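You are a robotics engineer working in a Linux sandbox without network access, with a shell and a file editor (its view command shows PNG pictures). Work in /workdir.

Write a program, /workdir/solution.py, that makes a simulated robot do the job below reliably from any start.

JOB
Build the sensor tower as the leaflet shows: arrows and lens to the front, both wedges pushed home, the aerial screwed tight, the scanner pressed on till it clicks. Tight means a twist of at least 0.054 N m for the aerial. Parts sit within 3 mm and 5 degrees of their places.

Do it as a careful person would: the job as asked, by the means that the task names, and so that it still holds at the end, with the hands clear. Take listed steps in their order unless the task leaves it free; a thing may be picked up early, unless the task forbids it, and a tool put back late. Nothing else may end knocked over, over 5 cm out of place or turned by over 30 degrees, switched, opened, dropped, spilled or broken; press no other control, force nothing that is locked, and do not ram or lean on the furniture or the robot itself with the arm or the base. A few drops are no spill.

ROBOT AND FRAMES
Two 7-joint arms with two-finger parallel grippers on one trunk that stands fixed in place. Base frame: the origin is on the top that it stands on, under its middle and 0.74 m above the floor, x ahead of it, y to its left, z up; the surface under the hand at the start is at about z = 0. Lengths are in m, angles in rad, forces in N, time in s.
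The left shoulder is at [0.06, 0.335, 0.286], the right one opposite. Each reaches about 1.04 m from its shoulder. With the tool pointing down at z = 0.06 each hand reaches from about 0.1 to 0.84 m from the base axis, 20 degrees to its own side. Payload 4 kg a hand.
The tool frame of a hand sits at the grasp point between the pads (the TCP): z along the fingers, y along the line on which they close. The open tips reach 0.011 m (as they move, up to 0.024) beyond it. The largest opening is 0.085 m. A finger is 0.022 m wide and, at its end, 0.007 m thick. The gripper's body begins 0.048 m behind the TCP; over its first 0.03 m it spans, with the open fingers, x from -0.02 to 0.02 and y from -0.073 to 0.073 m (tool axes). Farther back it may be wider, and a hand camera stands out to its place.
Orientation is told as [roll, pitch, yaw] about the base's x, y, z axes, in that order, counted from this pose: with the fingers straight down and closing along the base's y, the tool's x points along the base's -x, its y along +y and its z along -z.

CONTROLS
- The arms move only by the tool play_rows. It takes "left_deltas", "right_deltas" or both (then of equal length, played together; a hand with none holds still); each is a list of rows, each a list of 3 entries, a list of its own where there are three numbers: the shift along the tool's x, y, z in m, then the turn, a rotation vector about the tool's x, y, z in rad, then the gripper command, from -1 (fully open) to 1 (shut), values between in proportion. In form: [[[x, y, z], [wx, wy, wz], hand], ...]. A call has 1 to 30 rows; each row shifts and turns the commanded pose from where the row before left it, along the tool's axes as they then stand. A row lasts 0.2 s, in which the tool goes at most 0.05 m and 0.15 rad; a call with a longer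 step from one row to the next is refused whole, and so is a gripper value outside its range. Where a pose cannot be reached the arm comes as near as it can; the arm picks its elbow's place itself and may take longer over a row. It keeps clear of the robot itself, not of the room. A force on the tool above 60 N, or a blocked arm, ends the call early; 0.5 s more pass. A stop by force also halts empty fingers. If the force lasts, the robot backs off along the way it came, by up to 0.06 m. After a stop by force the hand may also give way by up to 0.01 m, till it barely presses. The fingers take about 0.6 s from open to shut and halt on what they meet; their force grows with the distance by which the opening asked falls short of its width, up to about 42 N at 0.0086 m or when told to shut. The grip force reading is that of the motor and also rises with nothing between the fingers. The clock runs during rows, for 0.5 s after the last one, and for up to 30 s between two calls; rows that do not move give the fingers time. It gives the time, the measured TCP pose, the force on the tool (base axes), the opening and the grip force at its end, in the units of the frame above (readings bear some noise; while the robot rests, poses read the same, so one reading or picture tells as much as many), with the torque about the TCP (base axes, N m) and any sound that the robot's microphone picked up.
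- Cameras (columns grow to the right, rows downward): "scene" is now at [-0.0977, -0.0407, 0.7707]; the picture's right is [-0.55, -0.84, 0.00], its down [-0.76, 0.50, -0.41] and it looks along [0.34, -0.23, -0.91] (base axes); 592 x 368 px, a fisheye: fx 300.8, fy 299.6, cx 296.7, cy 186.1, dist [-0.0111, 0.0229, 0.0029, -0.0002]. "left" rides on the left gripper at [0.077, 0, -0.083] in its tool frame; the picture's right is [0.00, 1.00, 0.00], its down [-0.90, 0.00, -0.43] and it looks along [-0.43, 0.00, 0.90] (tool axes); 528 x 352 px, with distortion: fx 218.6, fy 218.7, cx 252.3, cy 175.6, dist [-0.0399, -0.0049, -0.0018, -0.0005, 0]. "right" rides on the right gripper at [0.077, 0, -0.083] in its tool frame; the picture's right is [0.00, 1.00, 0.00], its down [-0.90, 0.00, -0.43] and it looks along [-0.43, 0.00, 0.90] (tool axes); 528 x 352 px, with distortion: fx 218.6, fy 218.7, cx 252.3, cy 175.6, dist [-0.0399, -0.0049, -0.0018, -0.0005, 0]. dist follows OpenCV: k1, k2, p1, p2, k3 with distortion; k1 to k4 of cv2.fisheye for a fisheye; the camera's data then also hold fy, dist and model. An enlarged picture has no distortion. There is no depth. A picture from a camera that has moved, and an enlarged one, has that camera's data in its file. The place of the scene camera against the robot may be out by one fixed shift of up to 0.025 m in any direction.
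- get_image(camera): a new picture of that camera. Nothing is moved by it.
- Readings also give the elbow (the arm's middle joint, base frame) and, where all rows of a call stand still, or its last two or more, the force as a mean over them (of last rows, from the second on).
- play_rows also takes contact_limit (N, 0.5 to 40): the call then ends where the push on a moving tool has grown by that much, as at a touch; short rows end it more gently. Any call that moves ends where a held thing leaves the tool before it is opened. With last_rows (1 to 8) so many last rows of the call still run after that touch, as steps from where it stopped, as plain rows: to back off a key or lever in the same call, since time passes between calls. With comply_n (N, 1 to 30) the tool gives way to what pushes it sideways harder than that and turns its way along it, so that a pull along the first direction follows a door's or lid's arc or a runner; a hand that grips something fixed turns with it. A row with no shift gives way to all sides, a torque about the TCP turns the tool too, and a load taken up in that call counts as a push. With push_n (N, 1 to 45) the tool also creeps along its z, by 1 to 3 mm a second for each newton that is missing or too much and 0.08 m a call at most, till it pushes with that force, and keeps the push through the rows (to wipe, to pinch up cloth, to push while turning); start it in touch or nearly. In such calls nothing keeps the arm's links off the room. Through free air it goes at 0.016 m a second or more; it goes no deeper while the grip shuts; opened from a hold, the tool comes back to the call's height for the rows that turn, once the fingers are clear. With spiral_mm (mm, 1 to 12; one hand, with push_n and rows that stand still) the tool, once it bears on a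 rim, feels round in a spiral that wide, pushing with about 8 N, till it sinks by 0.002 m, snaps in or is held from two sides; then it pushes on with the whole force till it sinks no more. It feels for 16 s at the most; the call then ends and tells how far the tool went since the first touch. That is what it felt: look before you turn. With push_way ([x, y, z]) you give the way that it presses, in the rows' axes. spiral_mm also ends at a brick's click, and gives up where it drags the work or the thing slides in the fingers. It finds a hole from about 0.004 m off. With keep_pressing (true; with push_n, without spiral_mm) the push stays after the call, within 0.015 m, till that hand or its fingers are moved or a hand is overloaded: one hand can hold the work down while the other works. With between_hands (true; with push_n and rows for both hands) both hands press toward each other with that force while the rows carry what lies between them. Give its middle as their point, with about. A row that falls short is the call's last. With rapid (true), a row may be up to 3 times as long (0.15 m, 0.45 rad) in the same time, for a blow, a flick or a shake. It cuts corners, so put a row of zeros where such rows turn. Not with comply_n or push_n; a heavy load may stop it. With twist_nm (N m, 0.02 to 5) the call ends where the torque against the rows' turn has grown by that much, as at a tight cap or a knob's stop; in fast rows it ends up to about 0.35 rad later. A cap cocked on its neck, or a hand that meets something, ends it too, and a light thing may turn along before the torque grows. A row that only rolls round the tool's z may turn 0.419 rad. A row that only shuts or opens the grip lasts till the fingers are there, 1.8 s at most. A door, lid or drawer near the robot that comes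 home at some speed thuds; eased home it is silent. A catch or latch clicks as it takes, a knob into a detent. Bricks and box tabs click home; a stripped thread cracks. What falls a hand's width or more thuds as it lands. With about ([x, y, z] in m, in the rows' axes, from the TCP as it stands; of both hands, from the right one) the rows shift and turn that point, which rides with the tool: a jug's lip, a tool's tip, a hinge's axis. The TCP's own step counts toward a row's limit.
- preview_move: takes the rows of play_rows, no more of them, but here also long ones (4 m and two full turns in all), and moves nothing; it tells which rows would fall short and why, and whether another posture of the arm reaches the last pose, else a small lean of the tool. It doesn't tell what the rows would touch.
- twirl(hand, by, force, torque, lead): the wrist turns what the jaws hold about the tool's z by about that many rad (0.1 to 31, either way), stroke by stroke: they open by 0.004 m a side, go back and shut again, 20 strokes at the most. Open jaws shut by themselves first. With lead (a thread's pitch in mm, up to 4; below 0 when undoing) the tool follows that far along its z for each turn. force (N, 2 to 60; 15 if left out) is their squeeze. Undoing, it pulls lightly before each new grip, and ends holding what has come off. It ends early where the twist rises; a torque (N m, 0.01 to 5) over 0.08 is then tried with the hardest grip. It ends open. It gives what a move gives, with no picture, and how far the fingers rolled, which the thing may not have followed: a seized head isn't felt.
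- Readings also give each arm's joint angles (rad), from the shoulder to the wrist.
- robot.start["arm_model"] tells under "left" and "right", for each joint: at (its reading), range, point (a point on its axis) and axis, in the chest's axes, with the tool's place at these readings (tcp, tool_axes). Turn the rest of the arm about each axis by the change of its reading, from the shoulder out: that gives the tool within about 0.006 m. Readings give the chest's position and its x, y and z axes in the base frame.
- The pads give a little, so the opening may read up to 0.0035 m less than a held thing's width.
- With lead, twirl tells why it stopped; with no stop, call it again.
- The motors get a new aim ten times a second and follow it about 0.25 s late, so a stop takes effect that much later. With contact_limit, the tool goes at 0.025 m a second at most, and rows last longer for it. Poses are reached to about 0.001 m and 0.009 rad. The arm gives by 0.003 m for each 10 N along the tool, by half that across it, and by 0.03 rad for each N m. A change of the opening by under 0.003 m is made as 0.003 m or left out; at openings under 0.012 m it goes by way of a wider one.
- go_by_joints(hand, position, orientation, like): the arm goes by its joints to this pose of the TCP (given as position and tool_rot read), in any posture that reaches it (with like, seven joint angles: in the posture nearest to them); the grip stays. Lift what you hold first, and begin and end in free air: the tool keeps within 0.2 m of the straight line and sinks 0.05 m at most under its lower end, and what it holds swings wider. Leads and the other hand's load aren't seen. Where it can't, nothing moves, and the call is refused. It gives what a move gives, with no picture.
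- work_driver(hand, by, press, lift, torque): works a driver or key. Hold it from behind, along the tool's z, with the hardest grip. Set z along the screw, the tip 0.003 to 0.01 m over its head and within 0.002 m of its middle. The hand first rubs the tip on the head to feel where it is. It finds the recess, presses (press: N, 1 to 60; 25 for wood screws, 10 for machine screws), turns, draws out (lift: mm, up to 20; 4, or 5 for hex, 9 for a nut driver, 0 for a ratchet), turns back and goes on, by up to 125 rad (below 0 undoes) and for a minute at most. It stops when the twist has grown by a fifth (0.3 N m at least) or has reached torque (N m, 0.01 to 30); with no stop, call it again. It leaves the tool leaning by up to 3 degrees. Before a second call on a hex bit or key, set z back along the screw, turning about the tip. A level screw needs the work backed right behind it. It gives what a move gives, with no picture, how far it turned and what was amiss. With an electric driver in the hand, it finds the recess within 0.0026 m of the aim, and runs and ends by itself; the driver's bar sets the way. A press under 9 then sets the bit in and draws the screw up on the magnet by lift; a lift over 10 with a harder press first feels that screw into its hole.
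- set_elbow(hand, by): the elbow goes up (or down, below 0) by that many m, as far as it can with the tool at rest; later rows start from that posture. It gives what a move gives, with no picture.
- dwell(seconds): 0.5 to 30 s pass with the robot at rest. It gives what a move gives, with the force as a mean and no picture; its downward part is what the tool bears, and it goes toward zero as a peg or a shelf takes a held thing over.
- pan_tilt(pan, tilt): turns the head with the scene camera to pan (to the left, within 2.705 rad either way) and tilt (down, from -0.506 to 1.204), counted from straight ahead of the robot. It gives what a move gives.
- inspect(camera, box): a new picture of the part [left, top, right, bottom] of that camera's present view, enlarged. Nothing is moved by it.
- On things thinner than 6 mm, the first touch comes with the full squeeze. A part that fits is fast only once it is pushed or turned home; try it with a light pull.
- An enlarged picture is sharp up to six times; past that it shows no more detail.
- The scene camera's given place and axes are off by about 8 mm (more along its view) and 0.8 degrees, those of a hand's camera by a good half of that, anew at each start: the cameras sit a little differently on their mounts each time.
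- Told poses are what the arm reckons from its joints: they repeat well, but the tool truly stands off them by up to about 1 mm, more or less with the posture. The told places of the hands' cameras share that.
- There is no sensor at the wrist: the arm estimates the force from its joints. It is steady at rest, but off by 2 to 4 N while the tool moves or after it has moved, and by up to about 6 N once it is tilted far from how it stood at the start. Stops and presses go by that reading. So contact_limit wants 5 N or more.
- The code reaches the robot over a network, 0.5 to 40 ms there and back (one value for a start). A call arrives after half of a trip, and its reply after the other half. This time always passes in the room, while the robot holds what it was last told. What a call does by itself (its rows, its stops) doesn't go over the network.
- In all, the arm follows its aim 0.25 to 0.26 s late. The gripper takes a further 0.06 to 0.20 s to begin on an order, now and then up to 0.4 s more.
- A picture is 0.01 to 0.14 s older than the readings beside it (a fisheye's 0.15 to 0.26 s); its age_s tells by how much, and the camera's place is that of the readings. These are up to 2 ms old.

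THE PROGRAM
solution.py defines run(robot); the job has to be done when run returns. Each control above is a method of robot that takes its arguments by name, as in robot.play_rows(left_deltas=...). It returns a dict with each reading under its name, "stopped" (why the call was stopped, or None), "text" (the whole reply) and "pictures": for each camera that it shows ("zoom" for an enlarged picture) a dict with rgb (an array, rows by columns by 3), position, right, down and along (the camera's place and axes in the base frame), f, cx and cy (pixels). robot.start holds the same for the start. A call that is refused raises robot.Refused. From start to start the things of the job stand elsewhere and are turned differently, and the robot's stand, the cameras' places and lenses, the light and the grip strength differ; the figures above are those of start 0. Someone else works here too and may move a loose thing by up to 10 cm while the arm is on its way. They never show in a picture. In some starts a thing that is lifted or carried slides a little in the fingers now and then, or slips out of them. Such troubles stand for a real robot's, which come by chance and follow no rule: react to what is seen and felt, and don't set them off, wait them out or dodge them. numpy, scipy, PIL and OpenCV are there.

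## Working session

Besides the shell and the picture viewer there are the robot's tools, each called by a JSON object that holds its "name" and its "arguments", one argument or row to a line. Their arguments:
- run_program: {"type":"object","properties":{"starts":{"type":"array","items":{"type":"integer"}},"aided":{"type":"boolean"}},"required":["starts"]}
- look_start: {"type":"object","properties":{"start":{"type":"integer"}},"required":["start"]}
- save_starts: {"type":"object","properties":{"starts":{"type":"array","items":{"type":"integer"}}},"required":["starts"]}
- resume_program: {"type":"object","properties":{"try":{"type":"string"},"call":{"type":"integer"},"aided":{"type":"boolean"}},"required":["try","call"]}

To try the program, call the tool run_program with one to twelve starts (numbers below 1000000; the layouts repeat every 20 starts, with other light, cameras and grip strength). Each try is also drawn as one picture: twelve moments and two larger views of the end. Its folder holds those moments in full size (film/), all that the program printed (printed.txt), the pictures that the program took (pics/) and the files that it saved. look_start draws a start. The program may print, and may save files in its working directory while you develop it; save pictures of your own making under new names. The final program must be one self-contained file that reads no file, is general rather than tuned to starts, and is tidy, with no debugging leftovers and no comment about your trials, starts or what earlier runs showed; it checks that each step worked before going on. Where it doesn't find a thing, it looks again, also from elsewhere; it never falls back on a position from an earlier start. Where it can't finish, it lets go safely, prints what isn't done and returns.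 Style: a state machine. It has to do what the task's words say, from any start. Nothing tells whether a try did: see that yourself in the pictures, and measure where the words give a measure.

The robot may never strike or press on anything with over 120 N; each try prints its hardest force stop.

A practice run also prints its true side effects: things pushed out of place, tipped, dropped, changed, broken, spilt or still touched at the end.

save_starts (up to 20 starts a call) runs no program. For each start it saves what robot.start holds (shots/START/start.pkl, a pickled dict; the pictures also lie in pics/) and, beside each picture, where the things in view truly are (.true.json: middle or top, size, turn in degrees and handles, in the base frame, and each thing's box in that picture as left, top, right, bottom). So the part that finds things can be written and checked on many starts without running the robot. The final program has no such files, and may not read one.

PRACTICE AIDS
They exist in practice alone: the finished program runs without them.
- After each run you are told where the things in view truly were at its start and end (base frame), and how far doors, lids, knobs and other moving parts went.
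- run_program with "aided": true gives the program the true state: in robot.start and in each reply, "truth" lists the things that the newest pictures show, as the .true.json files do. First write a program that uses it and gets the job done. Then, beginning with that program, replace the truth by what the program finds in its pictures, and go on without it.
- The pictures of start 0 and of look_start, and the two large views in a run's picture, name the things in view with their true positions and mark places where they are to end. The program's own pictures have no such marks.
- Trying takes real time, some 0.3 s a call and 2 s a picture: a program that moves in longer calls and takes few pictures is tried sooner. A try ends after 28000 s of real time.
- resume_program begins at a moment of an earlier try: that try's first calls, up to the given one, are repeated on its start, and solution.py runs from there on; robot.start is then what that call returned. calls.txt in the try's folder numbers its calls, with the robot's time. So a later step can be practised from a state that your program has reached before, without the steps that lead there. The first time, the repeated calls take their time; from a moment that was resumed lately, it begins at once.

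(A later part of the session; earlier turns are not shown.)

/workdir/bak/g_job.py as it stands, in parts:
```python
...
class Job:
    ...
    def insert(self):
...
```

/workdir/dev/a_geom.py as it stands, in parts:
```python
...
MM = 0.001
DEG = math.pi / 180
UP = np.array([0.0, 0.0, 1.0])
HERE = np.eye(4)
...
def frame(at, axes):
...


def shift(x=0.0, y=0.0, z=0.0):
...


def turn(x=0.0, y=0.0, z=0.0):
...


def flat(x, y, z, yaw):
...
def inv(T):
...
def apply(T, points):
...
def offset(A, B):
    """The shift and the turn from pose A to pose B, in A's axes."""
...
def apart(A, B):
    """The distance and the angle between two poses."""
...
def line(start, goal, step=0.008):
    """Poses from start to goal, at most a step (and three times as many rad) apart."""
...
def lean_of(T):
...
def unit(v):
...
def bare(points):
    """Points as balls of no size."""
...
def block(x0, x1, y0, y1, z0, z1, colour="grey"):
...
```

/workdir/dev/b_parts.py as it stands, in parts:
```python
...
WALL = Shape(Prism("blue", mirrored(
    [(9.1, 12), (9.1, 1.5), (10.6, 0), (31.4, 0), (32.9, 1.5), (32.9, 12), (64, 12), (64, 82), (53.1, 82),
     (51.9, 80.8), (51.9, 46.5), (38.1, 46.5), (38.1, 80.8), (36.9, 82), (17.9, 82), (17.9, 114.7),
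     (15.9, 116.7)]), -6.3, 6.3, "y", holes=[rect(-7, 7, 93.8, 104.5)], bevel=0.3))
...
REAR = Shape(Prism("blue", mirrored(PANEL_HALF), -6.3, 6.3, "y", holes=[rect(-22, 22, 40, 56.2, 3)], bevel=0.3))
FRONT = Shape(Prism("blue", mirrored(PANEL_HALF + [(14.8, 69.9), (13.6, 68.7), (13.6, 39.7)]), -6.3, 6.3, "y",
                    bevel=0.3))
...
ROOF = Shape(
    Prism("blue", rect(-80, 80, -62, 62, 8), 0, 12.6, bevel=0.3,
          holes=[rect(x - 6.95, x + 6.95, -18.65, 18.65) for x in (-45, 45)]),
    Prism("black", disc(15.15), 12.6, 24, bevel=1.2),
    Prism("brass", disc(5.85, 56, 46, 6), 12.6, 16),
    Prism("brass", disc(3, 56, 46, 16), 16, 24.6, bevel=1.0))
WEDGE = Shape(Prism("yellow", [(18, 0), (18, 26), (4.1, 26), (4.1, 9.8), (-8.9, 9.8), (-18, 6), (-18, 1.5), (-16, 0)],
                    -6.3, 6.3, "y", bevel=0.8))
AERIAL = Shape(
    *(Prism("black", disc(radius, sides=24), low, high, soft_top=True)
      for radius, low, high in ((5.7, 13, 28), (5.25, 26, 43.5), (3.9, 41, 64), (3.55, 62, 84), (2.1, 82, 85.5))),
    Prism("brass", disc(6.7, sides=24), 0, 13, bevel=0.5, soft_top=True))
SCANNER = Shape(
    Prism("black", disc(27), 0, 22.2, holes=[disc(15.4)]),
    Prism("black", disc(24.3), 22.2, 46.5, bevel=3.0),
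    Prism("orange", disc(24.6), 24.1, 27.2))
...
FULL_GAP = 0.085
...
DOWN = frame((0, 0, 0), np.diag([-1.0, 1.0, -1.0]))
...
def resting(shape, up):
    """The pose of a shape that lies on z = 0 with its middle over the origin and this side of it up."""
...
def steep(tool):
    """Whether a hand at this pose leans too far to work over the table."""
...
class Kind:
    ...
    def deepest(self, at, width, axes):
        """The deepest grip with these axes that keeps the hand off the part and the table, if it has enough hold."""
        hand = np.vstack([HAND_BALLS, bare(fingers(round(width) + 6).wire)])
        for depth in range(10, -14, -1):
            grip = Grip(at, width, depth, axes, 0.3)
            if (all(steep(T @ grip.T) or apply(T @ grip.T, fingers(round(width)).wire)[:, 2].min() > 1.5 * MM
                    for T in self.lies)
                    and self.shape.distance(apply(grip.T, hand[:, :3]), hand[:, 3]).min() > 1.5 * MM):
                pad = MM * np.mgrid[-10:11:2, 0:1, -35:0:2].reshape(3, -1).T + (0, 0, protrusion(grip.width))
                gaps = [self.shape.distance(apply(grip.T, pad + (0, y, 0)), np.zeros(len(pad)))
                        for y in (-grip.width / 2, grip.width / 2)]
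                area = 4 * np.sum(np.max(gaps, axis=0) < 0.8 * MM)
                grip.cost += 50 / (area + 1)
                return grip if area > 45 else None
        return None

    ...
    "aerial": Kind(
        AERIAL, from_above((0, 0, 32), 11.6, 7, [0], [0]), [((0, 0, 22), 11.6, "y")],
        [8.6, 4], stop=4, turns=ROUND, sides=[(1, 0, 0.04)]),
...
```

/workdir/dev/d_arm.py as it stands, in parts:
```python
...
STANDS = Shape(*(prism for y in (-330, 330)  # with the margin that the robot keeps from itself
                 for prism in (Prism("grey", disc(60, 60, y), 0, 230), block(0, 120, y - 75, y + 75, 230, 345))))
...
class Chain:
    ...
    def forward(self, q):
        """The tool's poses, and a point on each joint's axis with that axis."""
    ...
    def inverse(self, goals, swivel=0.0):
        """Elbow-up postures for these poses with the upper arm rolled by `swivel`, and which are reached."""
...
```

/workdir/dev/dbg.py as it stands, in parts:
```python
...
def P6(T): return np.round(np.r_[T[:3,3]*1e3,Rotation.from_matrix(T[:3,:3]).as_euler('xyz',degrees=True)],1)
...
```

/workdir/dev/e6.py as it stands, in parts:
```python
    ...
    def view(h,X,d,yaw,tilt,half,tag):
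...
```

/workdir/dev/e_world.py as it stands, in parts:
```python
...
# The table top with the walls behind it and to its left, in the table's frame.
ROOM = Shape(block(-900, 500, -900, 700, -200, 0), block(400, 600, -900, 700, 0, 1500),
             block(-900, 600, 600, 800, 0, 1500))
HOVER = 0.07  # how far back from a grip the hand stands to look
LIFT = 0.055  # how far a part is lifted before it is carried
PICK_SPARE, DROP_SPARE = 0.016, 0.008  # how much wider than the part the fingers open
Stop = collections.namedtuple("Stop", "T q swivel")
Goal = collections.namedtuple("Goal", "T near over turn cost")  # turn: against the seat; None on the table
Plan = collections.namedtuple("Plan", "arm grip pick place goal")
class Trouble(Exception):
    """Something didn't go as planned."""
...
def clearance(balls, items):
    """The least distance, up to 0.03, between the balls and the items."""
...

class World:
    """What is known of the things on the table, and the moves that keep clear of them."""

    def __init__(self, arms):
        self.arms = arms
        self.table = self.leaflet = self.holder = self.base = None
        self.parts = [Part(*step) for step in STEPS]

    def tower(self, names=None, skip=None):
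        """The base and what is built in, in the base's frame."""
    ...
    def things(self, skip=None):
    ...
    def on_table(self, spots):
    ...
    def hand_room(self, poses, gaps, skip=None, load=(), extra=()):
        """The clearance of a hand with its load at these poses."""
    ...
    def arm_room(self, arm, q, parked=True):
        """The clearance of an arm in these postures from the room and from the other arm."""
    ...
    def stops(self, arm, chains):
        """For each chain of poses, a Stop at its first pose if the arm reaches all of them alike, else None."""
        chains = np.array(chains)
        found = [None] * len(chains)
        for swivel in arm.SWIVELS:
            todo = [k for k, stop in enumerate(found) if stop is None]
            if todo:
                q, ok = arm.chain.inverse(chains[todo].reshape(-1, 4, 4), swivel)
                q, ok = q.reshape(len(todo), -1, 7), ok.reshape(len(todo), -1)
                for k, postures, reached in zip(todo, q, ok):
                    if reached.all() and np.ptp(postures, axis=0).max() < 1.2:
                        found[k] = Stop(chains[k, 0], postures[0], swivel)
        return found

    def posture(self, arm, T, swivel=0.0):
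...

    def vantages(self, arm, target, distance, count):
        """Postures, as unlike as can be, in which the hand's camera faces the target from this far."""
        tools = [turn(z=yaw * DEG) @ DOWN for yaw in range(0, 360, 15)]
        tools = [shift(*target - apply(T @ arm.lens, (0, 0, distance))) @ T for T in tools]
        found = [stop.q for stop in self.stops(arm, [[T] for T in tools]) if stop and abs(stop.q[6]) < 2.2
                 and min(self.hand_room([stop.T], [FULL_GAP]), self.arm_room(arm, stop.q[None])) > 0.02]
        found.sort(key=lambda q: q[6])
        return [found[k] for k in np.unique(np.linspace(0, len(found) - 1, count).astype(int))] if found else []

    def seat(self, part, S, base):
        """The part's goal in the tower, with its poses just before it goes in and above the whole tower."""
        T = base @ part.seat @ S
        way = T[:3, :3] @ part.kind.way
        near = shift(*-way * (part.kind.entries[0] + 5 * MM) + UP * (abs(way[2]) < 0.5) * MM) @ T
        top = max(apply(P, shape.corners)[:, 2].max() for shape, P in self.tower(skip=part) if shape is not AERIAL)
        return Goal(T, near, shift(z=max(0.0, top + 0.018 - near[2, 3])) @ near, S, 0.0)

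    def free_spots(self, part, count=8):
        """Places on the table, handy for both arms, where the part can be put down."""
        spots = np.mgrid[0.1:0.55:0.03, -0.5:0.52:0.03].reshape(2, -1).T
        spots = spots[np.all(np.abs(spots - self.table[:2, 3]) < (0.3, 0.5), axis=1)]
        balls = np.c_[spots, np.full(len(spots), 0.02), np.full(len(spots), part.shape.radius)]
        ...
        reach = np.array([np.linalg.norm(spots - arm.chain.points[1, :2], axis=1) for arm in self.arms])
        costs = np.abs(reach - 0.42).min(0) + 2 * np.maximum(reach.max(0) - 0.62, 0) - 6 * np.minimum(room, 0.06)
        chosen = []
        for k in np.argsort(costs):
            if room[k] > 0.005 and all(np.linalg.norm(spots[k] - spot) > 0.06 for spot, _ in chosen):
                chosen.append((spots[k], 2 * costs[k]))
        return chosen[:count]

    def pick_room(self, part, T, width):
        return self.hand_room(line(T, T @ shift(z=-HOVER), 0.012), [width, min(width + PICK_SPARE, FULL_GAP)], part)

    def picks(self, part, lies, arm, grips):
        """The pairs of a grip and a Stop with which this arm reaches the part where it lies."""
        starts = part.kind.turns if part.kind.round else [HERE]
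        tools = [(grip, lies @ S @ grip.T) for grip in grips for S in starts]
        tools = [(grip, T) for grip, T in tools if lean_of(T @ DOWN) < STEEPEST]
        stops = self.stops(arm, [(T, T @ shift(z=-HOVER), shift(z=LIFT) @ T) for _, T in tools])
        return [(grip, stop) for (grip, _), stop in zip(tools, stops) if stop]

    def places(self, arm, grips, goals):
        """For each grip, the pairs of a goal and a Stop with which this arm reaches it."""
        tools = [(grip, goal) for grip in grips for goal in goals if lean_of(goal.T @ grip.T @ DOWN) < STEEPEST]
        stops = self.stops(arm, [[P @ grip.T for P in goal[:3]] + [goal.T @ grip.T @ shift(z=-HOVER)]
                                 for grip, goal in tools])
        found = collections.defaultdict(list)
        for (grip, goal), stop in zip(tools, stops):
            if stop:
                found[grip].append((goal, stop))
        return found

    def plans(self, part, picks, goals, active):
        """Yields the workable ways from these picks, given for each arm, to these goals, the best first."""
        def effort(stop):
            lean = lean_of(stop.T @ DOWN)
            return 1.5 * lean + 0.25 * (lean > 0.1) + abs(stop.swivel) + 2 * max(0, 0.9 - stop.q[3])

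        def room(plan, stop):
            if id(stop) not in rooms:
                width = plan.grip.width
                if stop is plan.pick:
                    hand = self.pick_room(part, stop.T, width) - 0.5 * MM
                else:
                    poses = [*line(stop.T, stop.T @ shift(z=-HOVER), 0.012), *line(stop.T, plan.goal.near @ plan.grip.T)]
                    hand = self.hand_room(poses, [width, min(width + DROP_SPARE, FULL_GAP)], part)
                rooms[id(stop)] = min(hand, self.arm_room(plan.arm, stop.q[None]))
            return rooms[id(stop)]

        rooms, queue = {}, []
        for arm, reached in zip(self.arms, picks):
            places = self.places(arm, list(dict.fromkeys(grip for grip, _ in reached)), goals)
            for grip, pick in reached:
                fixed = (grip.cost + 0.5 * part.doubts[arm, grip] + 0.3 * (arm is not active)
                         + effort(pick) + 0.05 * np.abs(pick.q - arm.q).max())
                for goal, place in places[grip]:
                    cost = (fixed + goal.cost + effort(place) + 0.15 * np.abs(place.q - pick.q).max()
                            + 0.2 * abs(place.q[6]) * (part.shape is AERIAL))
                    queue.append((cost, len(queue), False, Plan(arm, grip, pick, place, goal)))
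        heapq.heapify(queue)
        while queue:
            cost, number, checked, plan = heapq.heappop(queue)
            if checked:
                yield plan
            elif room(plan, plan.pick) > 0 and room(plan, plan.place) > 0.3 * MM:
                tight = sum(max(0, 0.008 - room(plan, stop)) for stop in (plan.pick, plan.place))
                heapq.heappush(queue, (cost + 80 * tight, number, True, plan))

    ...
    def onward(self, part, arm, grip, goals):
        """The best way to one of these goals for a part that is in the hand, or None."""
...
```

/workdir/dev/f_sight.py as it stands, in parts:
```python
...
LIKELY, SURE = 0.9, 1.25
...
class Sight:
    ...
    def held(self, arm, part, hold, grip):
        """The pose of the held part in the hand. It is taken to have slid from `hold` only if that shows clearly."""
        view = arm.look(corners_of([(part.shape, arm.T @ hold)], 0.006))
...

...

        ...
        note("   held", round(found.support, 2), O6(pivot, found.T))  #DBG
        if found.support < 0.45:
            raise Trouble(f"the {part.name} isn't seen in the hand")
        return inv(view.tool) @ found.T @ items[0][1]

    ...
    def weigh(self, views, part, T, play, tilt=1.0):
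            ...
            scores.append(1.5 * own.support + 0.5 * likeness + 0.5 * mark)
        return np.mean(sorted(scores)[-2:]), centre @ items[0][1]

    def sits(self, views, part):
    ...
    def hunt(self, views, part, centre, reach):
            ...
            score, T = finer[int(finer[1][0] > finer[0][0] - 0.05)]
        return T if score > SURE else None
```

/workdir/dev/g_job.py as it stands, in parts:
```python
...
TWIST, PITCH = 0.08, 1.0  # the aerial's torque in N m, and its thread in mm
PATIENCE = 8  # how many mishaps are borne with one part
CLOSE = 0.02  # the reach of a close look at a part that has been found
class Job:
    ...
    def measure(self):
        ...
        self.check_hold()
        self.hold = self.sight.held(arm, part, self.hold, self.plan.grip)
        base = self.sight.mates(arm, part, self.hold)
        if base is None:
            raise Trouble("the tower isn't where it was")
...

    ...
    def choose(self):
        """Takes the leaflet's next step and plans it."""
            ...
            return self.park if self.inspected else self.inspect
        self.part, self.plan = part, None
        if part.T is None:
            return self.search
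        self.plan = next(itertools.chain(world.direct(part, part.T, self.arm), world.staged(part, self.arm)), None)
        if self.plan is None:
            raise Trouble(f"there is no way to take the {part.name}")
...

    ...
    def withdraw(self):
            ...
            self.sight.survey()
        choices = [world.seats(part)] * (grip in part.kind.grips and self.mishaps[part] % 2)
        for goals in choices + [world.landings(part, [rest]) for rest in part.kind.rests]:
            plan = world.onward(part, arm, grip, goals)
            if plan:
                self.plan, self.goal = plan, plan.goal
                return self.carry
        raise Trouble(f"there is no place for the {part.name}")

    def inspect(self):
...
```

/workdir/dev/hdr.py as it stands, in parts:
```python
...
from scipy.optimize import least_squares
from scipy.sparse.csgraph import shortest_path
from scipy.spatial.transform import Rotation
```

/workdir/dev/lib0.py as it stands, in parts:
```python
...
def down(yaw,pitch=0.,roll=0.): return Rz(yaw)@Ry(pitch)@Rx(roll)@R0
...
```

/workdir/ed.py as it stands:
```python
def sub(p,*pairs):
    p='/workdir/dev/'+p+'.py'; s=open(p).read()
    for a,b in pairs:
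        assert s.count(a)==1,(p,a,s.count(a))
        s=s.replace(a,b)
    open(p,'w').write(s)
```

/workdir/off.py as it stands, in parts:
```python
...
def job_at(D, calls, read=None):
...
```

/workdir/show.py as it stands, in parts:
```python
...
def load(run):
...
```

```bash
cd /workdir && python - <<'E'
exec(open('ed.py').read())
sub('b_parts',
('[((0, 0, 22), 11.6, "y")]','[((0, 0, 19), 11.6, "y")]'),
("return grip if area > 45 else None","return grip if area > 45 and np.min(gaps) > -0.5 * MM else None"))
sub('hdr',("from scipy.sparse.csgraph import shortest_path","from scipy.sparse.csgraph import dijkstra"))
s=open('dev/e_world.py').read()
a=s.index('    def vantages('); b=s.index('    def seat(')
s=s[:a]+'''    def vantages(self, arm, target, distance, count):
        """Postures, as unlike as can be, in which the hand's camera faces the target from about this far."""
        for far in (distance, distance + 0.07, distance + 0.14):
            tools = [turn(z=yaw * DEG) @ DOWN for yaw in range(0, 360, 15)]
            tools = [shift(*target - apply(T @ arm.lens, (0, 0, far))) @ T for T in tools]
            found = [stop.q for stop in self.stops(arm, [[T] for T in tools]) if stop and abs(stop.q[6]) < 2.2
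                     and min(self.hand_room([stop.T], [FULL_GAP]), self.arm_room(arm, stop.q[None])) > 0.02]
            if len(found) > count:
                found.sort(key=lambda q: q[6])
                return [found[k] for k in np.linspace(0, len(found) - 1, count).astype(int)]
        return []

'''+s[b:]
a=s.index('    def pick_room(')
s=s[:a]+'''    def pick_room(self, part, T, width):
        return self.hand_room(line(T, T @ shift(z=-HOVER), 0.012), [width, min(width + PICK_SPARE, FULL_GAP)], part)

    def risk(self, part, arm, grip, stop, goal=None):
        """What the lack of room costs at a Stop, for building in at this goal or else for picking and putting down."""
        back = stop.T @ shift(z=-HOVER)
        if goal is None:
            hand = self.pick_room(part, stop.T, grip.width) - 0.5 * MM
        else:
            poses = [*line(stop.T, back, 0.012), *line(stop.T, goal.near @ grip.T)]
            hand = self.hand_room(poses, [grip.width, min(grip.width + DROP_SPARE, FULL_GAP)], part) - 0.3 * MM
        room = min(hand, self.arm_room(arm, stop.q[None])) if hand > 0 else hand
        return 80 * max(0, 0.008 - room) if room > 0 else math.inf

    def picks(self, part, lies, arm, grips):
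        """The pairs of a grip and a Stop with which this arm reaches the part where it lies."""
        starts = part.kind.turns if part.kind.round else [HERE]
        tools = [(grip, lies @ S @ grip.T) for grip in grips for S in starts]
        tools = [(grip, T) for grip, T in tools if not steep(T)]
        stops = self.stops(arm, [(T, T @ shift(z=-HOVER), shift(z=LIFT) @ T) for _, T in tools])
        return [(grip, stop) for (grip, _), stop in zip(tools, stops) if stop]

    def places(self, arm, grips, goals):
        """For each grip, the pairs of a goal and a Stop with which this arm reaches it."""
        tools = [(grip, goal) for grip in grips for goal in goals if not steep(goal.T @ grip.T)]
        stops = self.stops(arm, [(goal.T @ grip.T, goal.over @ grip.T, goal.T @ grip.T @ shift(z=-HOVER))
                                 for grip, goal in tools])
        found = collections.defaultdict(list)
        for (grip, goal), stop in zip(tools, stops):
            if stop:
                found[grip].append((goal, stop))
        return found

    def seats(self, part):
        return [self.seat(part, S, self.base) for S in part.kind.turns]

    def entry(self, part, T):
        """The goal that a part at T is lined up with and how far it is from that; else None and infinity."""
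        goal = min(self.seats(part), key=lambda goal: apart(goal.T, T)[1])
        by = offset(goal.T, T)
        short = -by[:3] @ part.kind.way
        if np.linalg.norm(by[:3] + short * part.kind.way) > 0.004 or np.linalg.norm(by[3:]) > 10 * DEG:
            return None, math.inf
        return goal, abs(short)

    def in_place(self, part, T, within):
        """Whether a part at T sits this near to its place."""
        goal = self.entry(part, T)[0]
        if goal is None:
            return False
        distance, angle = apart(goal.T, T)
        return distance < within and (lean_of(T) if part.kind.round else angle) < 4.5 * DEG

    def landings(self, part):
        """Goals on the table, in all the ways that the part can be laid down."""
        found = [(flat(*spot, 0, yaw * DEG) @ T, cost) for spot, cost in self.free_spots(part)
                 for yaw in range(0, 360, 30) for T in part.kind.rests]
        return [Goal(T, shift(z=0.01) @ T, shift(z=LIFT) @ T, None, cost) for T, cost in found]

    def holds(self, part, grips, active):
        """The ways to get hold of a loose part with these grips."""
        return [Hold(arm, grip, stop, grip.cost + 0.5 * part.doubts[arm, grip] + 0.3 * (arm is not active)
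                     + effort(stop) + 0.05 * np.abs(stop.q - arm.q).max())
                for arm in self.arms for grip, stop in self.picks(part, part.T, arm, grips)]

    def direct(self, part, holds):
        """The best Plan that leads from one of these holds straight to the part's seat, or None."""
        def risk(plan, stop, goal):
            if id(stop) not in risks:
                risks[id(stop)] = self.risk(part, plan.arm, plan.grip, stop, goal)
            return risks[id(stop)]

        risks, queue, seats = {}, [], self.seats(part)
        places = {arm: self.places(arm, {hold.grip for hold in holds if hold.arm is arm}, seats) for arm in self.arms}
        for arm, grip, pick, cost in holds:
            for goal, place in places[arm][grip]:
                total = (cost + effort(place) + 0.15 * np.abs(place.q - pick.q).max()
                         + 0.2 * abs(place.q[6]) * (part.shape is AERIAL))
                queue.append((total, len(queue), False, Plan(arm, grip, pick, place, goal)))
        heapq.heapify(queue)
        while queue and queue[0][0] < math.inf:
            cost, number, checked, plan = heapq.heappop(queue)
            if checked:
                return plan
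            cost += risk(plan, plan.place, plan.goal) + (0 if part.T is None else risk(plan, plan.pick, None))
            heapq.heappush(queue, (cost, number, True, plan))
        return None

    def staged(self, part, holds):
        """The first Plan of the best chain of put-downs that leads from one of these holds to the part's seat."""
        def link(a, b, cost, *stop):
            edges[numbers[a], numbers[b]] = cost
            steps[numbers[a], numbers[b]] = stop

        def revise(a, b):
            return self.risk(part, *steps[a, b][:4]) if steps[a, b] else 0

        kind, landings, seats = part.kind, self.landings(part), self.seats(part)
        numbers, edges, steps = collections.defaultdict(itertools.count(2).__next__, start=0, end=1), {}, {}
        places = {arm: self.places(arm, kind.all_grips, landings) for arm in self.arms}
        for k, (arm, grip, pick, cost) in enumerate(holds):
            link("start", ("first", k), cost, *(() if part.T is None else (arm, grip, pick)))
            for goal, stop in places[arm][grip]:
                link(("first", k), id(goal), 2 + goal.cost + effort(stop), arm, grip, stop, None, goal)
        for arm in self.arms:
            for grip, reached in places[arm].items():
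                for goal, stop in reached:
                    link(id(goal), (arm, grip), grip.cost + 0.5 * part.doubts[arm, grip] + effort(stop), arm, grip, stop)
                    link((arm, grip), id(goal), 2 + goal.cost + effort(stop), arm, grip, stop)
            for grip, reached in self.places(arm, kind.grips, seats).items():
                for goal, stop in reached:
                    link((arm, grip), id(goal), effort(stop), arm, grip, stop, goal)
                    link(id(goal), "end", 0)
        path = cheapest(edges, revise, 600)
        if path is None:
            return None
        arm, grip, place, _, goal = steps[path[1], path[2]]
        return Plan(arm, grip, steps[0, path[1]][2] if steps[0, path[1]] else None, place, goal)

    def route(self, arm, goal, gap, part=None, load=()):
        """Postures that lead from the arm's own to `goal` in straight lines of the joints, or None."""
        def room(q):
            return min(self.hand_room(arm.chain.forward(q)[0], [gap], part, load),
                       self.arm_room(arm, q, parked=False) + 0.01)

        def sweep(a, b):
            return np.abs(b - a) @ (0.7, 0.7, 0.4, 0.6, 0.3, 0.35, 0.12)

        def revise(a, b):
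            """A leg has to keep the full margin, except next to an end that has less."""
            q = np.linspace(nodes[a], nodes[b], 2 + int(sweep(nodes[a], nodes[b]) / 0.02))
            slope = 2 * MM * np.arange(-1, len(q) - 1)
            need = np.minimum(MARGIN, np.minimum(rooms[a] + slope, rooms[b] + slope[::-1]))
            return 0 if all(room(q[need == each]) > each for each in np.unique(need)[::-1]) else math.inf

        def raised(q):
            T = arm.chain.forward(q[None])[0][0]
            above, ok = arm.chain.inverse([shift(z=z) @ T for z in (0.03, 0.07, 0.12, 0.2)], q[2])
            return [p for p in above[ok] if np.abs(p - q).max() < 1.2]

        nodes, chance = [arm.q, goal], np.random.default_rng(0)
        rooms, edges = [room(q[None]) for q in nodes], {}
        more = raised(arm.q) + raised(goal) + [(arm.q + goal) / 2 + (0, up, 0, bend, 0, -up - bend, 0) for up, bend
                                               in ((-0.15, 0), (-0.35, 0), (-0.35, 0.4), (-0.35, -0.4), (-0.7, 0))]
        for _ in range(4):
            for q in more:
                if np.all((q > arm.chain.limits[0] + 0.05) & (q < arm.chain.limits[1] - 0.05)):
                    free = room(q[None])
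                    if free > min(MARGIN, max(min(rooms[:2]), 0.004)):
                        nodes.append(q)
                        rooms.append(free)
            for a, b in itertools.permutations(range(len(nodes)), 2):
                edges.setdefault((a, b), 0.15 + sweep(nodes[a], nodes[b]) + 20 * max(0, MARGIN - rooms[b]))
            path = cheapest(edges, revise, 150)
            if path:
                return [nodes[k] for k in path[1:]]
            more = [q + chance.normal(0, spread, 7) for q in (arm.q, goal, arm.PARKED) for spread in (0.1, 0.3, 0.5) * 4]
        return None
'''
s=s.replace('''class World:
''','''def effort(stop):
    """What a Stop costs for the hand's lean and the arm's posture."""
    lean = lean_of(stop.T @ DOWN)
    return 1.5 * lean + 0.25 * (lean > 0.1) + abs(stop.swivel) + 2 * max(0, 0.9 - stop.q[3])


def cheapest(edges, revise, tries):
    """The cheapest path from node 0 to node 1, or None. The costs of the edges are only first guesses:
    `revise` tells what an edge costs besides, and is asked for those alone that matter."""
    pairs, revised = np.array([(0, 0), (1, 1), *edges]), set()
    costs = np.full((pairs.max() + 1,) * 2, math.inf)
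    costs[tuple(pairs[2:].T)] = np.array(list(edges.values())) + 1e-6
    for _ in range(tries):
        totals, before = dijkstra(costs, indices=0, return_predecessors=True)
        if np.isinf(totals[1]):
            return None
        path = [1]
        while path[0]:
            path.insert(0, int(before[path[0]]))
        unknown = [edge for edge in zip(path, path[1:]) if edge not in revised]
        if not unknown:
            return path
        for edge in unknown:
            revised.add(edge)
            costs[edge] += revise(*edge)
            if np.isinf(costs[edge]):
                edges[edge] = math.inf
                break
    return None


class World:
''')
s=s.replace('''Stop = collections.namedtuple("Stop", "T q swivel")
''','''MARGIN = 0.016  # the room that the arm keeps on its way
Stop = collections.namedtuple("Stop", "T q swivel")
Hold = collections.namedtuple("Hold", "arm grip pick cost")
''')
s=s.replace("def free_spots(self, part, count=8)","def free_spots(self, part, count=5)")
s=s.replace("block(-900, 500, -900, 700, -200, 0)","block(-900, 500, -900, 700, -200, -1)")
open('dev/e_world.py','w').write(s)
sub('g_job',
('''        self.plan = next(itertools.chain(world.direct(part, part.T, self.arm), world.staged(part, self.arm)), None)
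''','''        self.plan = (world.direct(part, world.holds(part, part.kind.grips, self.arm))
                     or world.staged(part, world.holds(part, part.kind.all_grips, self.arm)))
'''),
('''        self.part, self.plan = part, None
''','''        self.part, self.plan = part, None
        if self.mishaps[part] > PATIENCE:
            return self.give_up
'''),
('''        choices = [world.seats(part)] * (grip in part.kind.grips and self.mishaps[part] % 2)
        for goals in choices + [world.landings(part, [rest]) for rest in part.kind.rests]:
            plan = world.onward(part, arm, grip, goals)
            if plan:
                self.plan, self.goal = plan, plan.goal
                return self.carry
        raise Trouble(f"there is no place for the {part.name}")
''','''        holds = [Hold(arm, grip, Stop(arm.T, arm.q, 0.0), 0.0)]
        again = grip in part.kind.grips and part.doubts[arm, grip] % 2
        plan = again and world.direct(part, holds) or world.staged(part, holds)
        if not plan:
            raise Trouble(f"there is no place for the {part.name}")
        self.plan, self.goal = plan, plan.goal
        return self.carry
'''),
('''        self.hold = self.sight.held(arm, part, self.hold, self.plan.grip)
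        tool = self.goal.T @ inv(self.hold)
''','''        self.mishaps[part] += 0.5
        seen = self.sight.held(arm, part, self.hold, self.plan.grip)
        tool = self.goal.T @ inv(self.hold if seen is None else seen)
'''),
('''        self.hold = self.sight.held(arm, part, self.hold, self.plan.grip)
        base = ''','''        seen = self.sight.held(arm, part, self.hold, self.plan.grip)
        if seen is None:
            raise Trouble(f"the {part.name} isn't seen in the hand")
        self.hold = seen
        base = '''),
("PATIENCE = 8  # how many mishaps are borne with one part","PATIENCE = 12  # how many mishaps are borne with one part; putting it down counts as half of one"),
)
sub('f_sight',
('''        if found.support < 0.45:
            raise Trouble(f"the {part.name} isn't seen in the hand")
        return inv(view.tool) @ found.T @ items[0][1]''','''        return inv(view.tool) @ found.T @ items[0][1] if found.support > 0.45 else None'''),
('''"""The pose of the held part in the hand. It is taken to have slid from `hold` only if that shows clearly."""''','''"""The pose of the held part in the hand, or None. It counts as slid from `hold` only if that is clear."""'''),
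('''        return np.mean(sorted(scores)[-2:]), centre @ items[0][1]
''','''        T = centre @ items[0][1]
        sunk = clearance(bare(apply(T, shape.wire)), [(ROOM, self.world.table), *hiders]) < -0.005
        return np.mean(sorted(scores)[-2:]) - sunk, T
'''),
('''        return T if score > SURE else None''','''        if score < SURE:
            return None
        if part.kind.round:
            z = T[:3, 2]
            y = unit(np.cross(UP, z) if abs(z[2]) < 0.99 else np.cross(z, (1, 0, 0)))
            T = frame(T[:3, 3], np.c_[np.cross(y, z), y, z])
        return T'''))
E
grep -n "STEEPEST\|turnings\|onward\|\.plans(" dev/[a-g]_*.py
cat > t35.py <<'E'
# planning-only test of recoveries: random rests at random free places
exec(open('off.py').read())
import random
seed=int(sys.argv[1]); rng=np.random.default_rng(seed)
runs=['025_start10','025_start15','025_start17','024_start6','024_start7']
DD={r:load(r) for r in runs}
def setq(job,arm,q):
    T=arm.chain.forward(q[None])[0][0]; r=job.link.reply=dict(job.link.reply)
    r[arm.name+'_joint angles']=q; r[arm.name+'_position']=T[:3,3]; r[arm.name+'_tool_rot']=Rotation.from_matrix((T@DOWN)[:3,:3]).as_euler('xyz')
for trial in range(int(sys.argv[2])):
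    run=runs[rng.integers(len(runs))]; D=DD[run]
    S=[s for s in D['states'] if not all(p['done'] for p in s['parts'])]
    job=job_at(D,S[rng.integers(len(S))]['calls']); w=job.world
    part=next(p for p in w.parts if not p.done)
    if part.shape is ROOF: continue
    part.berth=None; part.spot=None
    lies=part.kind.lies+([resting(WEDGE,(0.67,0,-0.74))] if part.shape is WEDGE else [])
    if part.shape is AERIAL: lies=part.kind.rests[1:]
    if part.shape is SCANNER: lies=part.kind.rests[1:]
    if part.shape in (WALL,REAR,FRONT): lies=part.kind.rests[1:3]
    k=rng.integers(len(lies))
    while True:
        T=flat(*(w.base[:2,3]+rng.normal(0,0.17,2)),0,rng.uniform(0,6.3))@lies[k]
        if clearance(bare(apply(T,part.shape.wire)),w.things(part)+[(STANDS,HERE)])>0.003 and w.on_table(T[None,:2,3])[0] and T[0,3]>0.03: break
    part.T=T; job.arm=None
    for a in job.arms: setq(job,a,a.PARKED)
    out=f"{run[-7:]} {part.name} up={np.round(T[2,:3]).astype(int)} at {np.round(T[:2,3],2)}:"; t0=time.time()
    for step in range(6):
        try: job.choose()
        except Trouble as e: out+=' NOPLAN'; break
        plan=job.plan; arm=plan.arm; g=plan.grip
        if job.arm and job.arm is not arm:
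            r0=w.route(job.arm,job.arm.PARKED,0.05); setq(job,job.arm,job.arm.PARKED); out+=' NOPARK'*(r0 is None)
        job.arm=arm
        q=w.posture(arm,plan.pick.T@shift(z=-HOVER),plan.pick.swivel); r1=w.route(arm,q,min(FULL_GAP,g.width+PICK_SPARE))
        setq(job,arm,w.posture(arm,shift(z=LIFT)@plan.pick.T,plan.pick.swivel)); part.T=None
        r2=w.route(arm,w.posture(arm,plan.goal.over@g.T,plan.place.swivel),g.width,part,[(part.shape,inv(g.T))])
        out+=f" [{arm.name[0]} w{g.width*1e3:.0f} {lean_of(plan.pick.T@DOWN)/DEG:.0f}>{lean_of(plan.place.T@DOWN)/DEG:.0f} r{len(r1) if r1 else 'NONE'},{len(r2) if r2 else 'NONE'}]"
        setq(job,arm,w.posture(arm,plan.place.T@shift(z=-HOVER),plan.place.swivel))
        if plan.goal.turn is not None: break
        part.T=shift(*rng.normal(0,0.001,2),rng.normal(0,0.0005))@shift(*plan.goal.T[:3,3])@turn(z=rng.normal(0,0.03))@shift(*-plan.goal.T[:3,3])@plan.goal.T
    print(out,f"{time.time()-t0:.0f}s",flush=True)
E
(timeout 500 python t35.py 1 16 > o1.txt 2>&1 &  timeout 500 python t35.py 2 16 > o2.txt 2>&1; wait); cat o1.txt o2.txt
```

```text
start17 camera up=[1 0 0] at [ 0.24 -0.08]: [l w29 0>0 r1,1] [l w31 54>36 r1,1] [l w31 0>0 r1,1] 10s
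_start7 right wedge up=[0 1 0] at [0.21 0.29]: [r w14 30>60 r1,2] [r w13 0>0 r1,2] 9s
_start6 aerial up=[1 0 0] at [ 0.39 -0.27]: [l w12 2>2 r1,2] [l w12 58>30 rNONE,3] [l w12 0>0 r2,2] 73s
_start7 left wedge up=[ 0 -1  0] at [ 0.09 -0.04]: NOPLAN 7s
_start6 left wedge up=[1 0 0] at [ 0.45 -0.36]: [r w13 54>36 r1,3] [r w13 0>0 r1,2] 11s
_start7 gyro module up=[-1  0  0] at [ 0.2  -0.32]: [r w30 54>36 r1,2] [r w30 0>0 rNONE,1] 20s
_start6 aerial up=[1 0 0] at [0.31 0.12]: NOPLAN 3s
_start7 front panel up=[ 0 -1  0] at [0.13 0.1 ]: [l w70 45>45 r2,NONE] [r w13 54>36 r1,1] 32s
_start6 scanner up=[1 0 0] at [ 0.3  -0.18]: [r w49 55>36 r1,3] 20s
start15 aerial up=[1 0 0] at [ 0.12 -0.14]: [l w12 2>2 r2,2] [l w12 28>60 r1,1] [l w12 0>0 r2,2] 9s
_start6 right wall up=[ 0 -1  0] at [0.11 0.37]: [r w70 15>15 r1,2] [l w36 30>60 r1,2] [l w13 0>0 r2,2] 41s
_start6 gyro module up=[1 0 0] at [0.13 0.22]: [r w22 15>15 r1,2] [l w30 54>36 r1,2] [l w30 0>0 r2,2] 34s
start15 gyro module up=[0 1 0] at [ 0.18 -0.01]: [r w44 30>60 r1,3] [r w44 0>0 r3,1] 15s
_start7 right wall up=[ 0 -1  0] at [ 0.18 -0.47]: [l w36 30>60 r1,3] [r w13 0>0 r1,2] 18s
_start7 rear panel up=[0 1 0] at [ 0.22 -0.51]: [r w70 45>45 r1,3] [r w13 45>45 r1,3] [r w13 0>0 r2,2] 76s
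_start6 scanner up=[1 0 0] at [ 0.32 -0.22]: [r w49 55>36 r1,2] 5s
start17 camera up=[1 0 0] at [ 0.65 -0.23]: [r w31 54>36 r1,4] [r w31 0>0 r1,2] 9s
_start6 rear panel up=[0 1 0] at [ 0.22 -0.28]: [l w70 30>60 r1,2] [r w13 54>36 r1,2] [r w13 0>0 r2,2] 51s
start15 right wedge up=[0 1 0] at [0.48 0.44]: [l w26 0>0 r1,3] [l w14 30>60 r2,2] [l w13 0>0 r2,1] 18s
start15 rear panel up=[0 1 0] at [ 0.13 -0.24]: [l w70 45>45 r1,2] [l w13 30>60 r2,4] NOPARK [r w13 0>0 r1,2] 141s
start10 right wall up=[0 1 0] at [ 0.4  -0.21]: [r w36 45>45 r1,2] [l w13 0>0 r1,2] 12s
_start6 gyro module up=[-1  0  0] at [ 0.21 -0.39]: [r w30 45>45 r1,2] [r w44 0>0 r2,1] 11s
start10 gyro module up=[0 1 0] at [ 0.1  -0.19]: [r w44 54>36 r2,3] 3s
start17 scanner up=[1 0 0] at [ 0.42 -0.01]: [l w54 30>60 r1,3] [l w49 0>0 r2,2] 9s
_start7 right wedge up=[ 0 -1  0] at [ 0.13 -0.2 ]: [l w14 0>0 r1,1] [r w14 30>60 r1,2] [r w13 0>0 r1,2] 14s
start10 rear panel up=[ 0 -1  0] at [ 0.48 -0.41]: [r w70 30>60 r1,2] [l w13 54>36 r2,2] [l w13 0>0 r1,2] 26s
start17 left wedge up=[0 0 1] at [ 0.34 -0.16]: [r w13 0>0 r1,2] 0s
```

```bash
cd /workdir && python - <<'E'
s=open('t35.py').read()
s=s.replace("for trial in range(","""_route=World.route
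def route(self,arm,goal,gap,part=None,load=()):
    t=time.time(); r=_route(self,arm,goal,gap,part,load)
    if r is None or time.time()-t>5:
        print('   route',r and len(r),'%.0fs'%(time.time()-t),[(q.round(2),P6(arm.chain.forward(q[None])[0][0])[:3],round(self.hand_room(arm.chain.forward(q[None])[0],[gap],part,load)*1e3),round(self.arm_room(arm,q[None],False)*1e3)) for q in (arm.q,goal)])
        if r is None: pickle.dump((run,calls,[ (p.T,p.spot,p.berth) for p in self.parts],job.link.reply,arm.name,goal,gap,part and part.name,[T for _,T in load]),open(f'/tmp/route_{seed}_{trial}.pkl','wb'))
    return r
World.route=route
for trial in range(""").replace("job=job_at(D,S[rng.integers(len(S))]['calls'])","calls=S[rng.integers(len(S))]['calls']; job=job_at(D,calls)")
s=s.replace("    part.T=T; job.arm=None","    if len(sys.argv)>3 and str(trial) not in sys.argv[3:]: continue\n    part.T=T; job.arm=None").replace("rng.normal(0,0.001,2),rng.normal(0,0.0005))","rn2.normal(0,0.001,2),rn2.normal(0,0.0005))").replace("turn(z=rng.normal(0,0.03))","turn(z=rn2.normal(0,0.03))").replace("import random","rn2=np.random.default_rng(5)").replace('out=f"{run','out=f"{trial} {run')
open('t35.py','w').write(s)
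E
(timeout 400 python t35.py 3 16 > o1.txt 2>&1 &  timeout 400 python t35.py 4 16 > o2.txt 2>&1; wait); cat o1.txt o2.txt | grep -E 'route|NO' | sed 's/array//g' | tr -s ' ' | cut -c1-260
```

```text
 route 4 11s [(([0.09, 0.69, 0. , 2.42, 0.58, 0.81, 0.02]), ([165.9, 441.8, 76.5]), -10, 30), (([-0.25, 0.37, -0.5 , 2.35, -0.41, 1.09, 2.65]), ([137.4, 177.5, 185.1]), 10, 30)]
 route 4 26s [(([-0.6 , 0.95, 0. , 2.2 , 2.17, -1.04, 0.01]), ([ 339.9, -252.7, 61. ]), 30, 30), (([0.51, 0.33, 0. , 2.18, 0. , 0.63, 0.52]), ([ 339.8, -171.1, 119.3]), 16, 30)]
 route 3 14s [(([ 0.85, 1.11, 0. , 1.34, -1.59, 0.85, 2.32]), ([ 353.8, -357.3, 74.3]), 30, 30), (([ 1.25, 0.47, 0. , 1.96, -0.11, 1.23, -0.14]), ([106.6, 88.7, 156.6]), 30, 30)]
 route None 51s [(([1.45, 0.58, 0. , 1.82, 0.03, 0.78, 0.62]), ([118.8, -99.3, 97.2]), 30, 30), (([ 0.54, 0.95, 0. , 2.44, 1.4 , -1.03, 0.29]), ([155.8, -33.7, 61.6]), 6, 30)]
 route 3 32s [(([ 0.76, 0.88, 0. , 2.43, 1.24, -1.05, 0.18]), ([126.2, -85. , 79.2]), 24, 30), (([ 1.24, 0.91, 0. , 1.29, -0.34, 1.37, -0.58]), ([ 114.4, -148.3, 92.8]), 30, 30)]
7 _start6 aerial up=[1 0 0] at [ 0.15 -0.03]: [l w12 2>2 r2,1] [l w12 58>30 rNONE,3] [l w12 0>0 r2,2] 96s
 route 3 26s [(([-0.48, 0.35, 0. , 2.4 , 0. , 0.39, -0.15]), ([295.6, 449.8, 80.6]), 27, 30), (([ 0.96, 1.16, 0. , 0.61, 0. , 1.37, -0.44]), ([ 455.7, -240.2, 80.6]), 27, 30)]
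 route 3 6s [(([ 1.1 , 0.9 , -0.5 , 1.53, 0.28, 1.33, 2.77]), ([115.6, 39.6, 76.4]), -6, 30), (([-0.64, 0.73, 0. , 2.04, -1.26, 1.13, -0.41]), ([ 512.4, -333.1, 152.7]), 30, 30)]
 route None 112s [(([-0.1 , 0.64, 0. , 2.33, -0.59, 0.92, -0.14]), ([ 209.8, -204.6, 93.9]), 25, 30), (([ 1.8 , 1. , 0. , 1.28, 0.55, 1.47, -2.55]), ([116.5, 137.8, 89.4]), -2, 7)]
 route None 24s [(([ 1.85, 1.08, 0. , 1.11, 0.51, 1.58, -2.54]), ([ 73.6, 162.6, 83.9]), 5, -12), (([ 0.69, 0.91, 0. , 1.79, -0.97, 1.15, 2.7 ]), ([200.2, 89.1, 75.9]), 20, 30)]
0 _start6 scanner up=[ 0 0 -1] at [ 0.2 -0.2]: [r w54 45>45 r1,NONE] [r w49 54>36 rNONE,3] 148s
 route 3 7s [(([-0.7 , 0.73, 0. , 2.05, -1.18, 1.04, -0.42]), ([ 490.2, -368.1, 125. ]), 30, 30), (([ 1.46, 0.53, 0. , 1.84, 0.82, 0.93, -2.1 ]), ([287.3, 85.2, 172.2]), 24, 30)]
 route None 34s [(([1.81, 0.88, 0. , 1.41, 0.45, 1.35, 0.59]), ([ 83.1, 124.2, 97.6]), 26, 5), (([ 1.41, 0.53, 0. , 1.83, 0. , 0.78, -1.94]), ([129.2, 98.6, 113.9]), 30, 30)]
5 _start7 camera up=[1 0 0] at [ 0.46 -0.21]: [r w29 0>0 r1,1] [r w31 54>36 r1,2] [r w31 0>0 rNONE,1] 53s
```

```bash
cd /workdir && python - <<'E'
exec(open('ed.py').read())
sub('e_world',
('Stop = collections.namedtuple("Stop", "T q swivel")','Stop = collections.namedtuple("Stop", "T q swivel postures")  # postures: q, and those on the ways in and out'),
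("found[k] = Stop(chains[k, 0], postures[0], swivel)","found[k] = Stop(chains[k, 0], postures[0], swivel, postures)"),
("    return 1.5 * lean + 0.25 * (lean > 0.1) + abs(stop.swivel) + 2 * max(0, 0.9 - stop.q[3])",
 "    return (1.5 * lean + 0.25 * (lean > 0.1) + 3 * max(0, lean - 0.8) + abs(stop.swivel)\n            + 2 * max(0, 0.9 - stop.q[3]) + 2 * (stop.q[5] < 0))"),
('''        return self.hand_room(line(T, T @ shift(z=-HOVER), 0.012), [width, min(width + PICK_SPARE, FULL_GAP)], part)
''','''        poses = [*line(T, T @ shift(z=-HOVER), 0.012), *line(T, shift(z=LIFT) @ T, 0.014)[1:]]
        return self.hand_room(poses, [width, min(width + PICK_SPARE, FULL_GAP)], part)
'''),
('''        room = min(hand, self.arm_room(arm, stop.q[None])) if hand > 0 else hand
        return 80 * max(0, 0.008 - room) if room > 0 else math.inf
''','''        links = self.arm_room(arm, stop.postures) if hand > 0 else 0
        return 80 * (max(0, 0.008 - hand) + max(0, 0.02 - links)) if links > 0 else math.inf
'''),
('''            return [p for p in above[ok] if np.abs(p - q).max() < 1.2]
''','''            high = [q - (0, up, 0, 0, 0, 0, 0) for up in (0.25, 0.6)] + [np.r_[q[0], 0, 0, 1.6, 0, 1.5, q[6]]]
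            return [p for p in above[ok] if np.abs(p - q).max() < 1.2] + high
'''),
("- 6 * np.minimum(room, 0.06)","- 6 * np.minimum(room, 0.09)"),
("def free_spots(self, part, count=5)","def free_spots(self, part, count=6)"),
("np.linalg.norm(spots[k] - spot) > 0.06","np.linalg.norm(spots[k] - spot) > 0.08"),
)
sub('g_job',("Stop(arm.T, arm.q, 0.0)","Stop(arm.T, arm.q, 0.0, arm.q[None])"))
E
(timeout 500 python t35.py 3 24 > o1.txt 2>&1 &  timeout 500 python t35.py 4 24 > o2.txt 2>&1; wait); cat o1.txt o2.txt | grep -c '\]: '; cat o1.txt o2.txt | grep -E 'route|NO|Error' | sed 's/array//g' | tr -s ' ' | cut -c1-260
```

```text
43
 route None 42s [(([ 1.72, 0.66, 0.5 , 1.78, -0.03, 1.52, -2.75]), ([141.4, 95.3, 179.6]), 30, 30), (([2.6 , 0.73, 0. , 2.21, 0.47, 1.13, 0.12]), ([ 15.3, 156.5, 111.3]), 30, 30)]
 route 3 8s [(([2.5 , 0.66, 0. , 2.36, 0.58, 1.05, 0.08]), ([ 72. , 157.2, 125.1]), 30, 30), (([ 1.51, 0.4 , 0. , 2.09, 0.91, 0.84, -2.19]), ([262.9, -27.5, 172.3]), 24, 30)]
0 _start7 left wall up=[0 1 0] at [0.08 0.45]: [l w70 45>45 r2,2] [l w13 54>36 rNONE,3] 74s
 route 4 6s [(([-0.48, 0.35, 0. , 2.4 , 0. , 0.39, -0.15]), ([295.6, 449.8, 80.6]), 27, 30), (([ 1.36, 1.05, 0. , 0.87, 0. , 1.23, -0.31]), ([ 200.2, -315.7, 80.6]), 16, 30)]
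 route 3 11s [(([-0.25, 0.82, 0. , 2.13, -0.59, 1.13, 2.69]), ([ 261. , -220. , 89.7]), 30, 30), (([1.38, 0.61, 0. , 1.6 , 0.57, 1.31, 0.82]), ([294.9, 37.4, 191.1]), 24, 30)]
9 start17 aerial up=[1 0 0] at [0.38 0.15]: NOPLAN 5s
 route 3 7s [(([ 1.17, 0.41, 0. , 2.22, 1.4 , 0.73, -2.4 ]), ([403.1, 39.3, 178.6]), 30, 30), (([ 0.21, 0.55, 0. , 2.38, -0.62, 0.95, -0.17]), ([150.5, 159.2, 118.4]), 30, 30)]
 route 3 8s [(([-0.78, 1.1 , 0. , 1.06, -0.01, 1.76, -0.01]), ([ 358.8, -621.8, 81.3]), 30, 30), (([ 0.86, 0.84, 0. , 1.35, -0.63, 0.22, 0.75]), ([540.1, 292.6, 168. ]), 30, 30)]
15 start15 rear panel up=[0 1 0] at [0.14 0.03]: NOPLAN 17s
```

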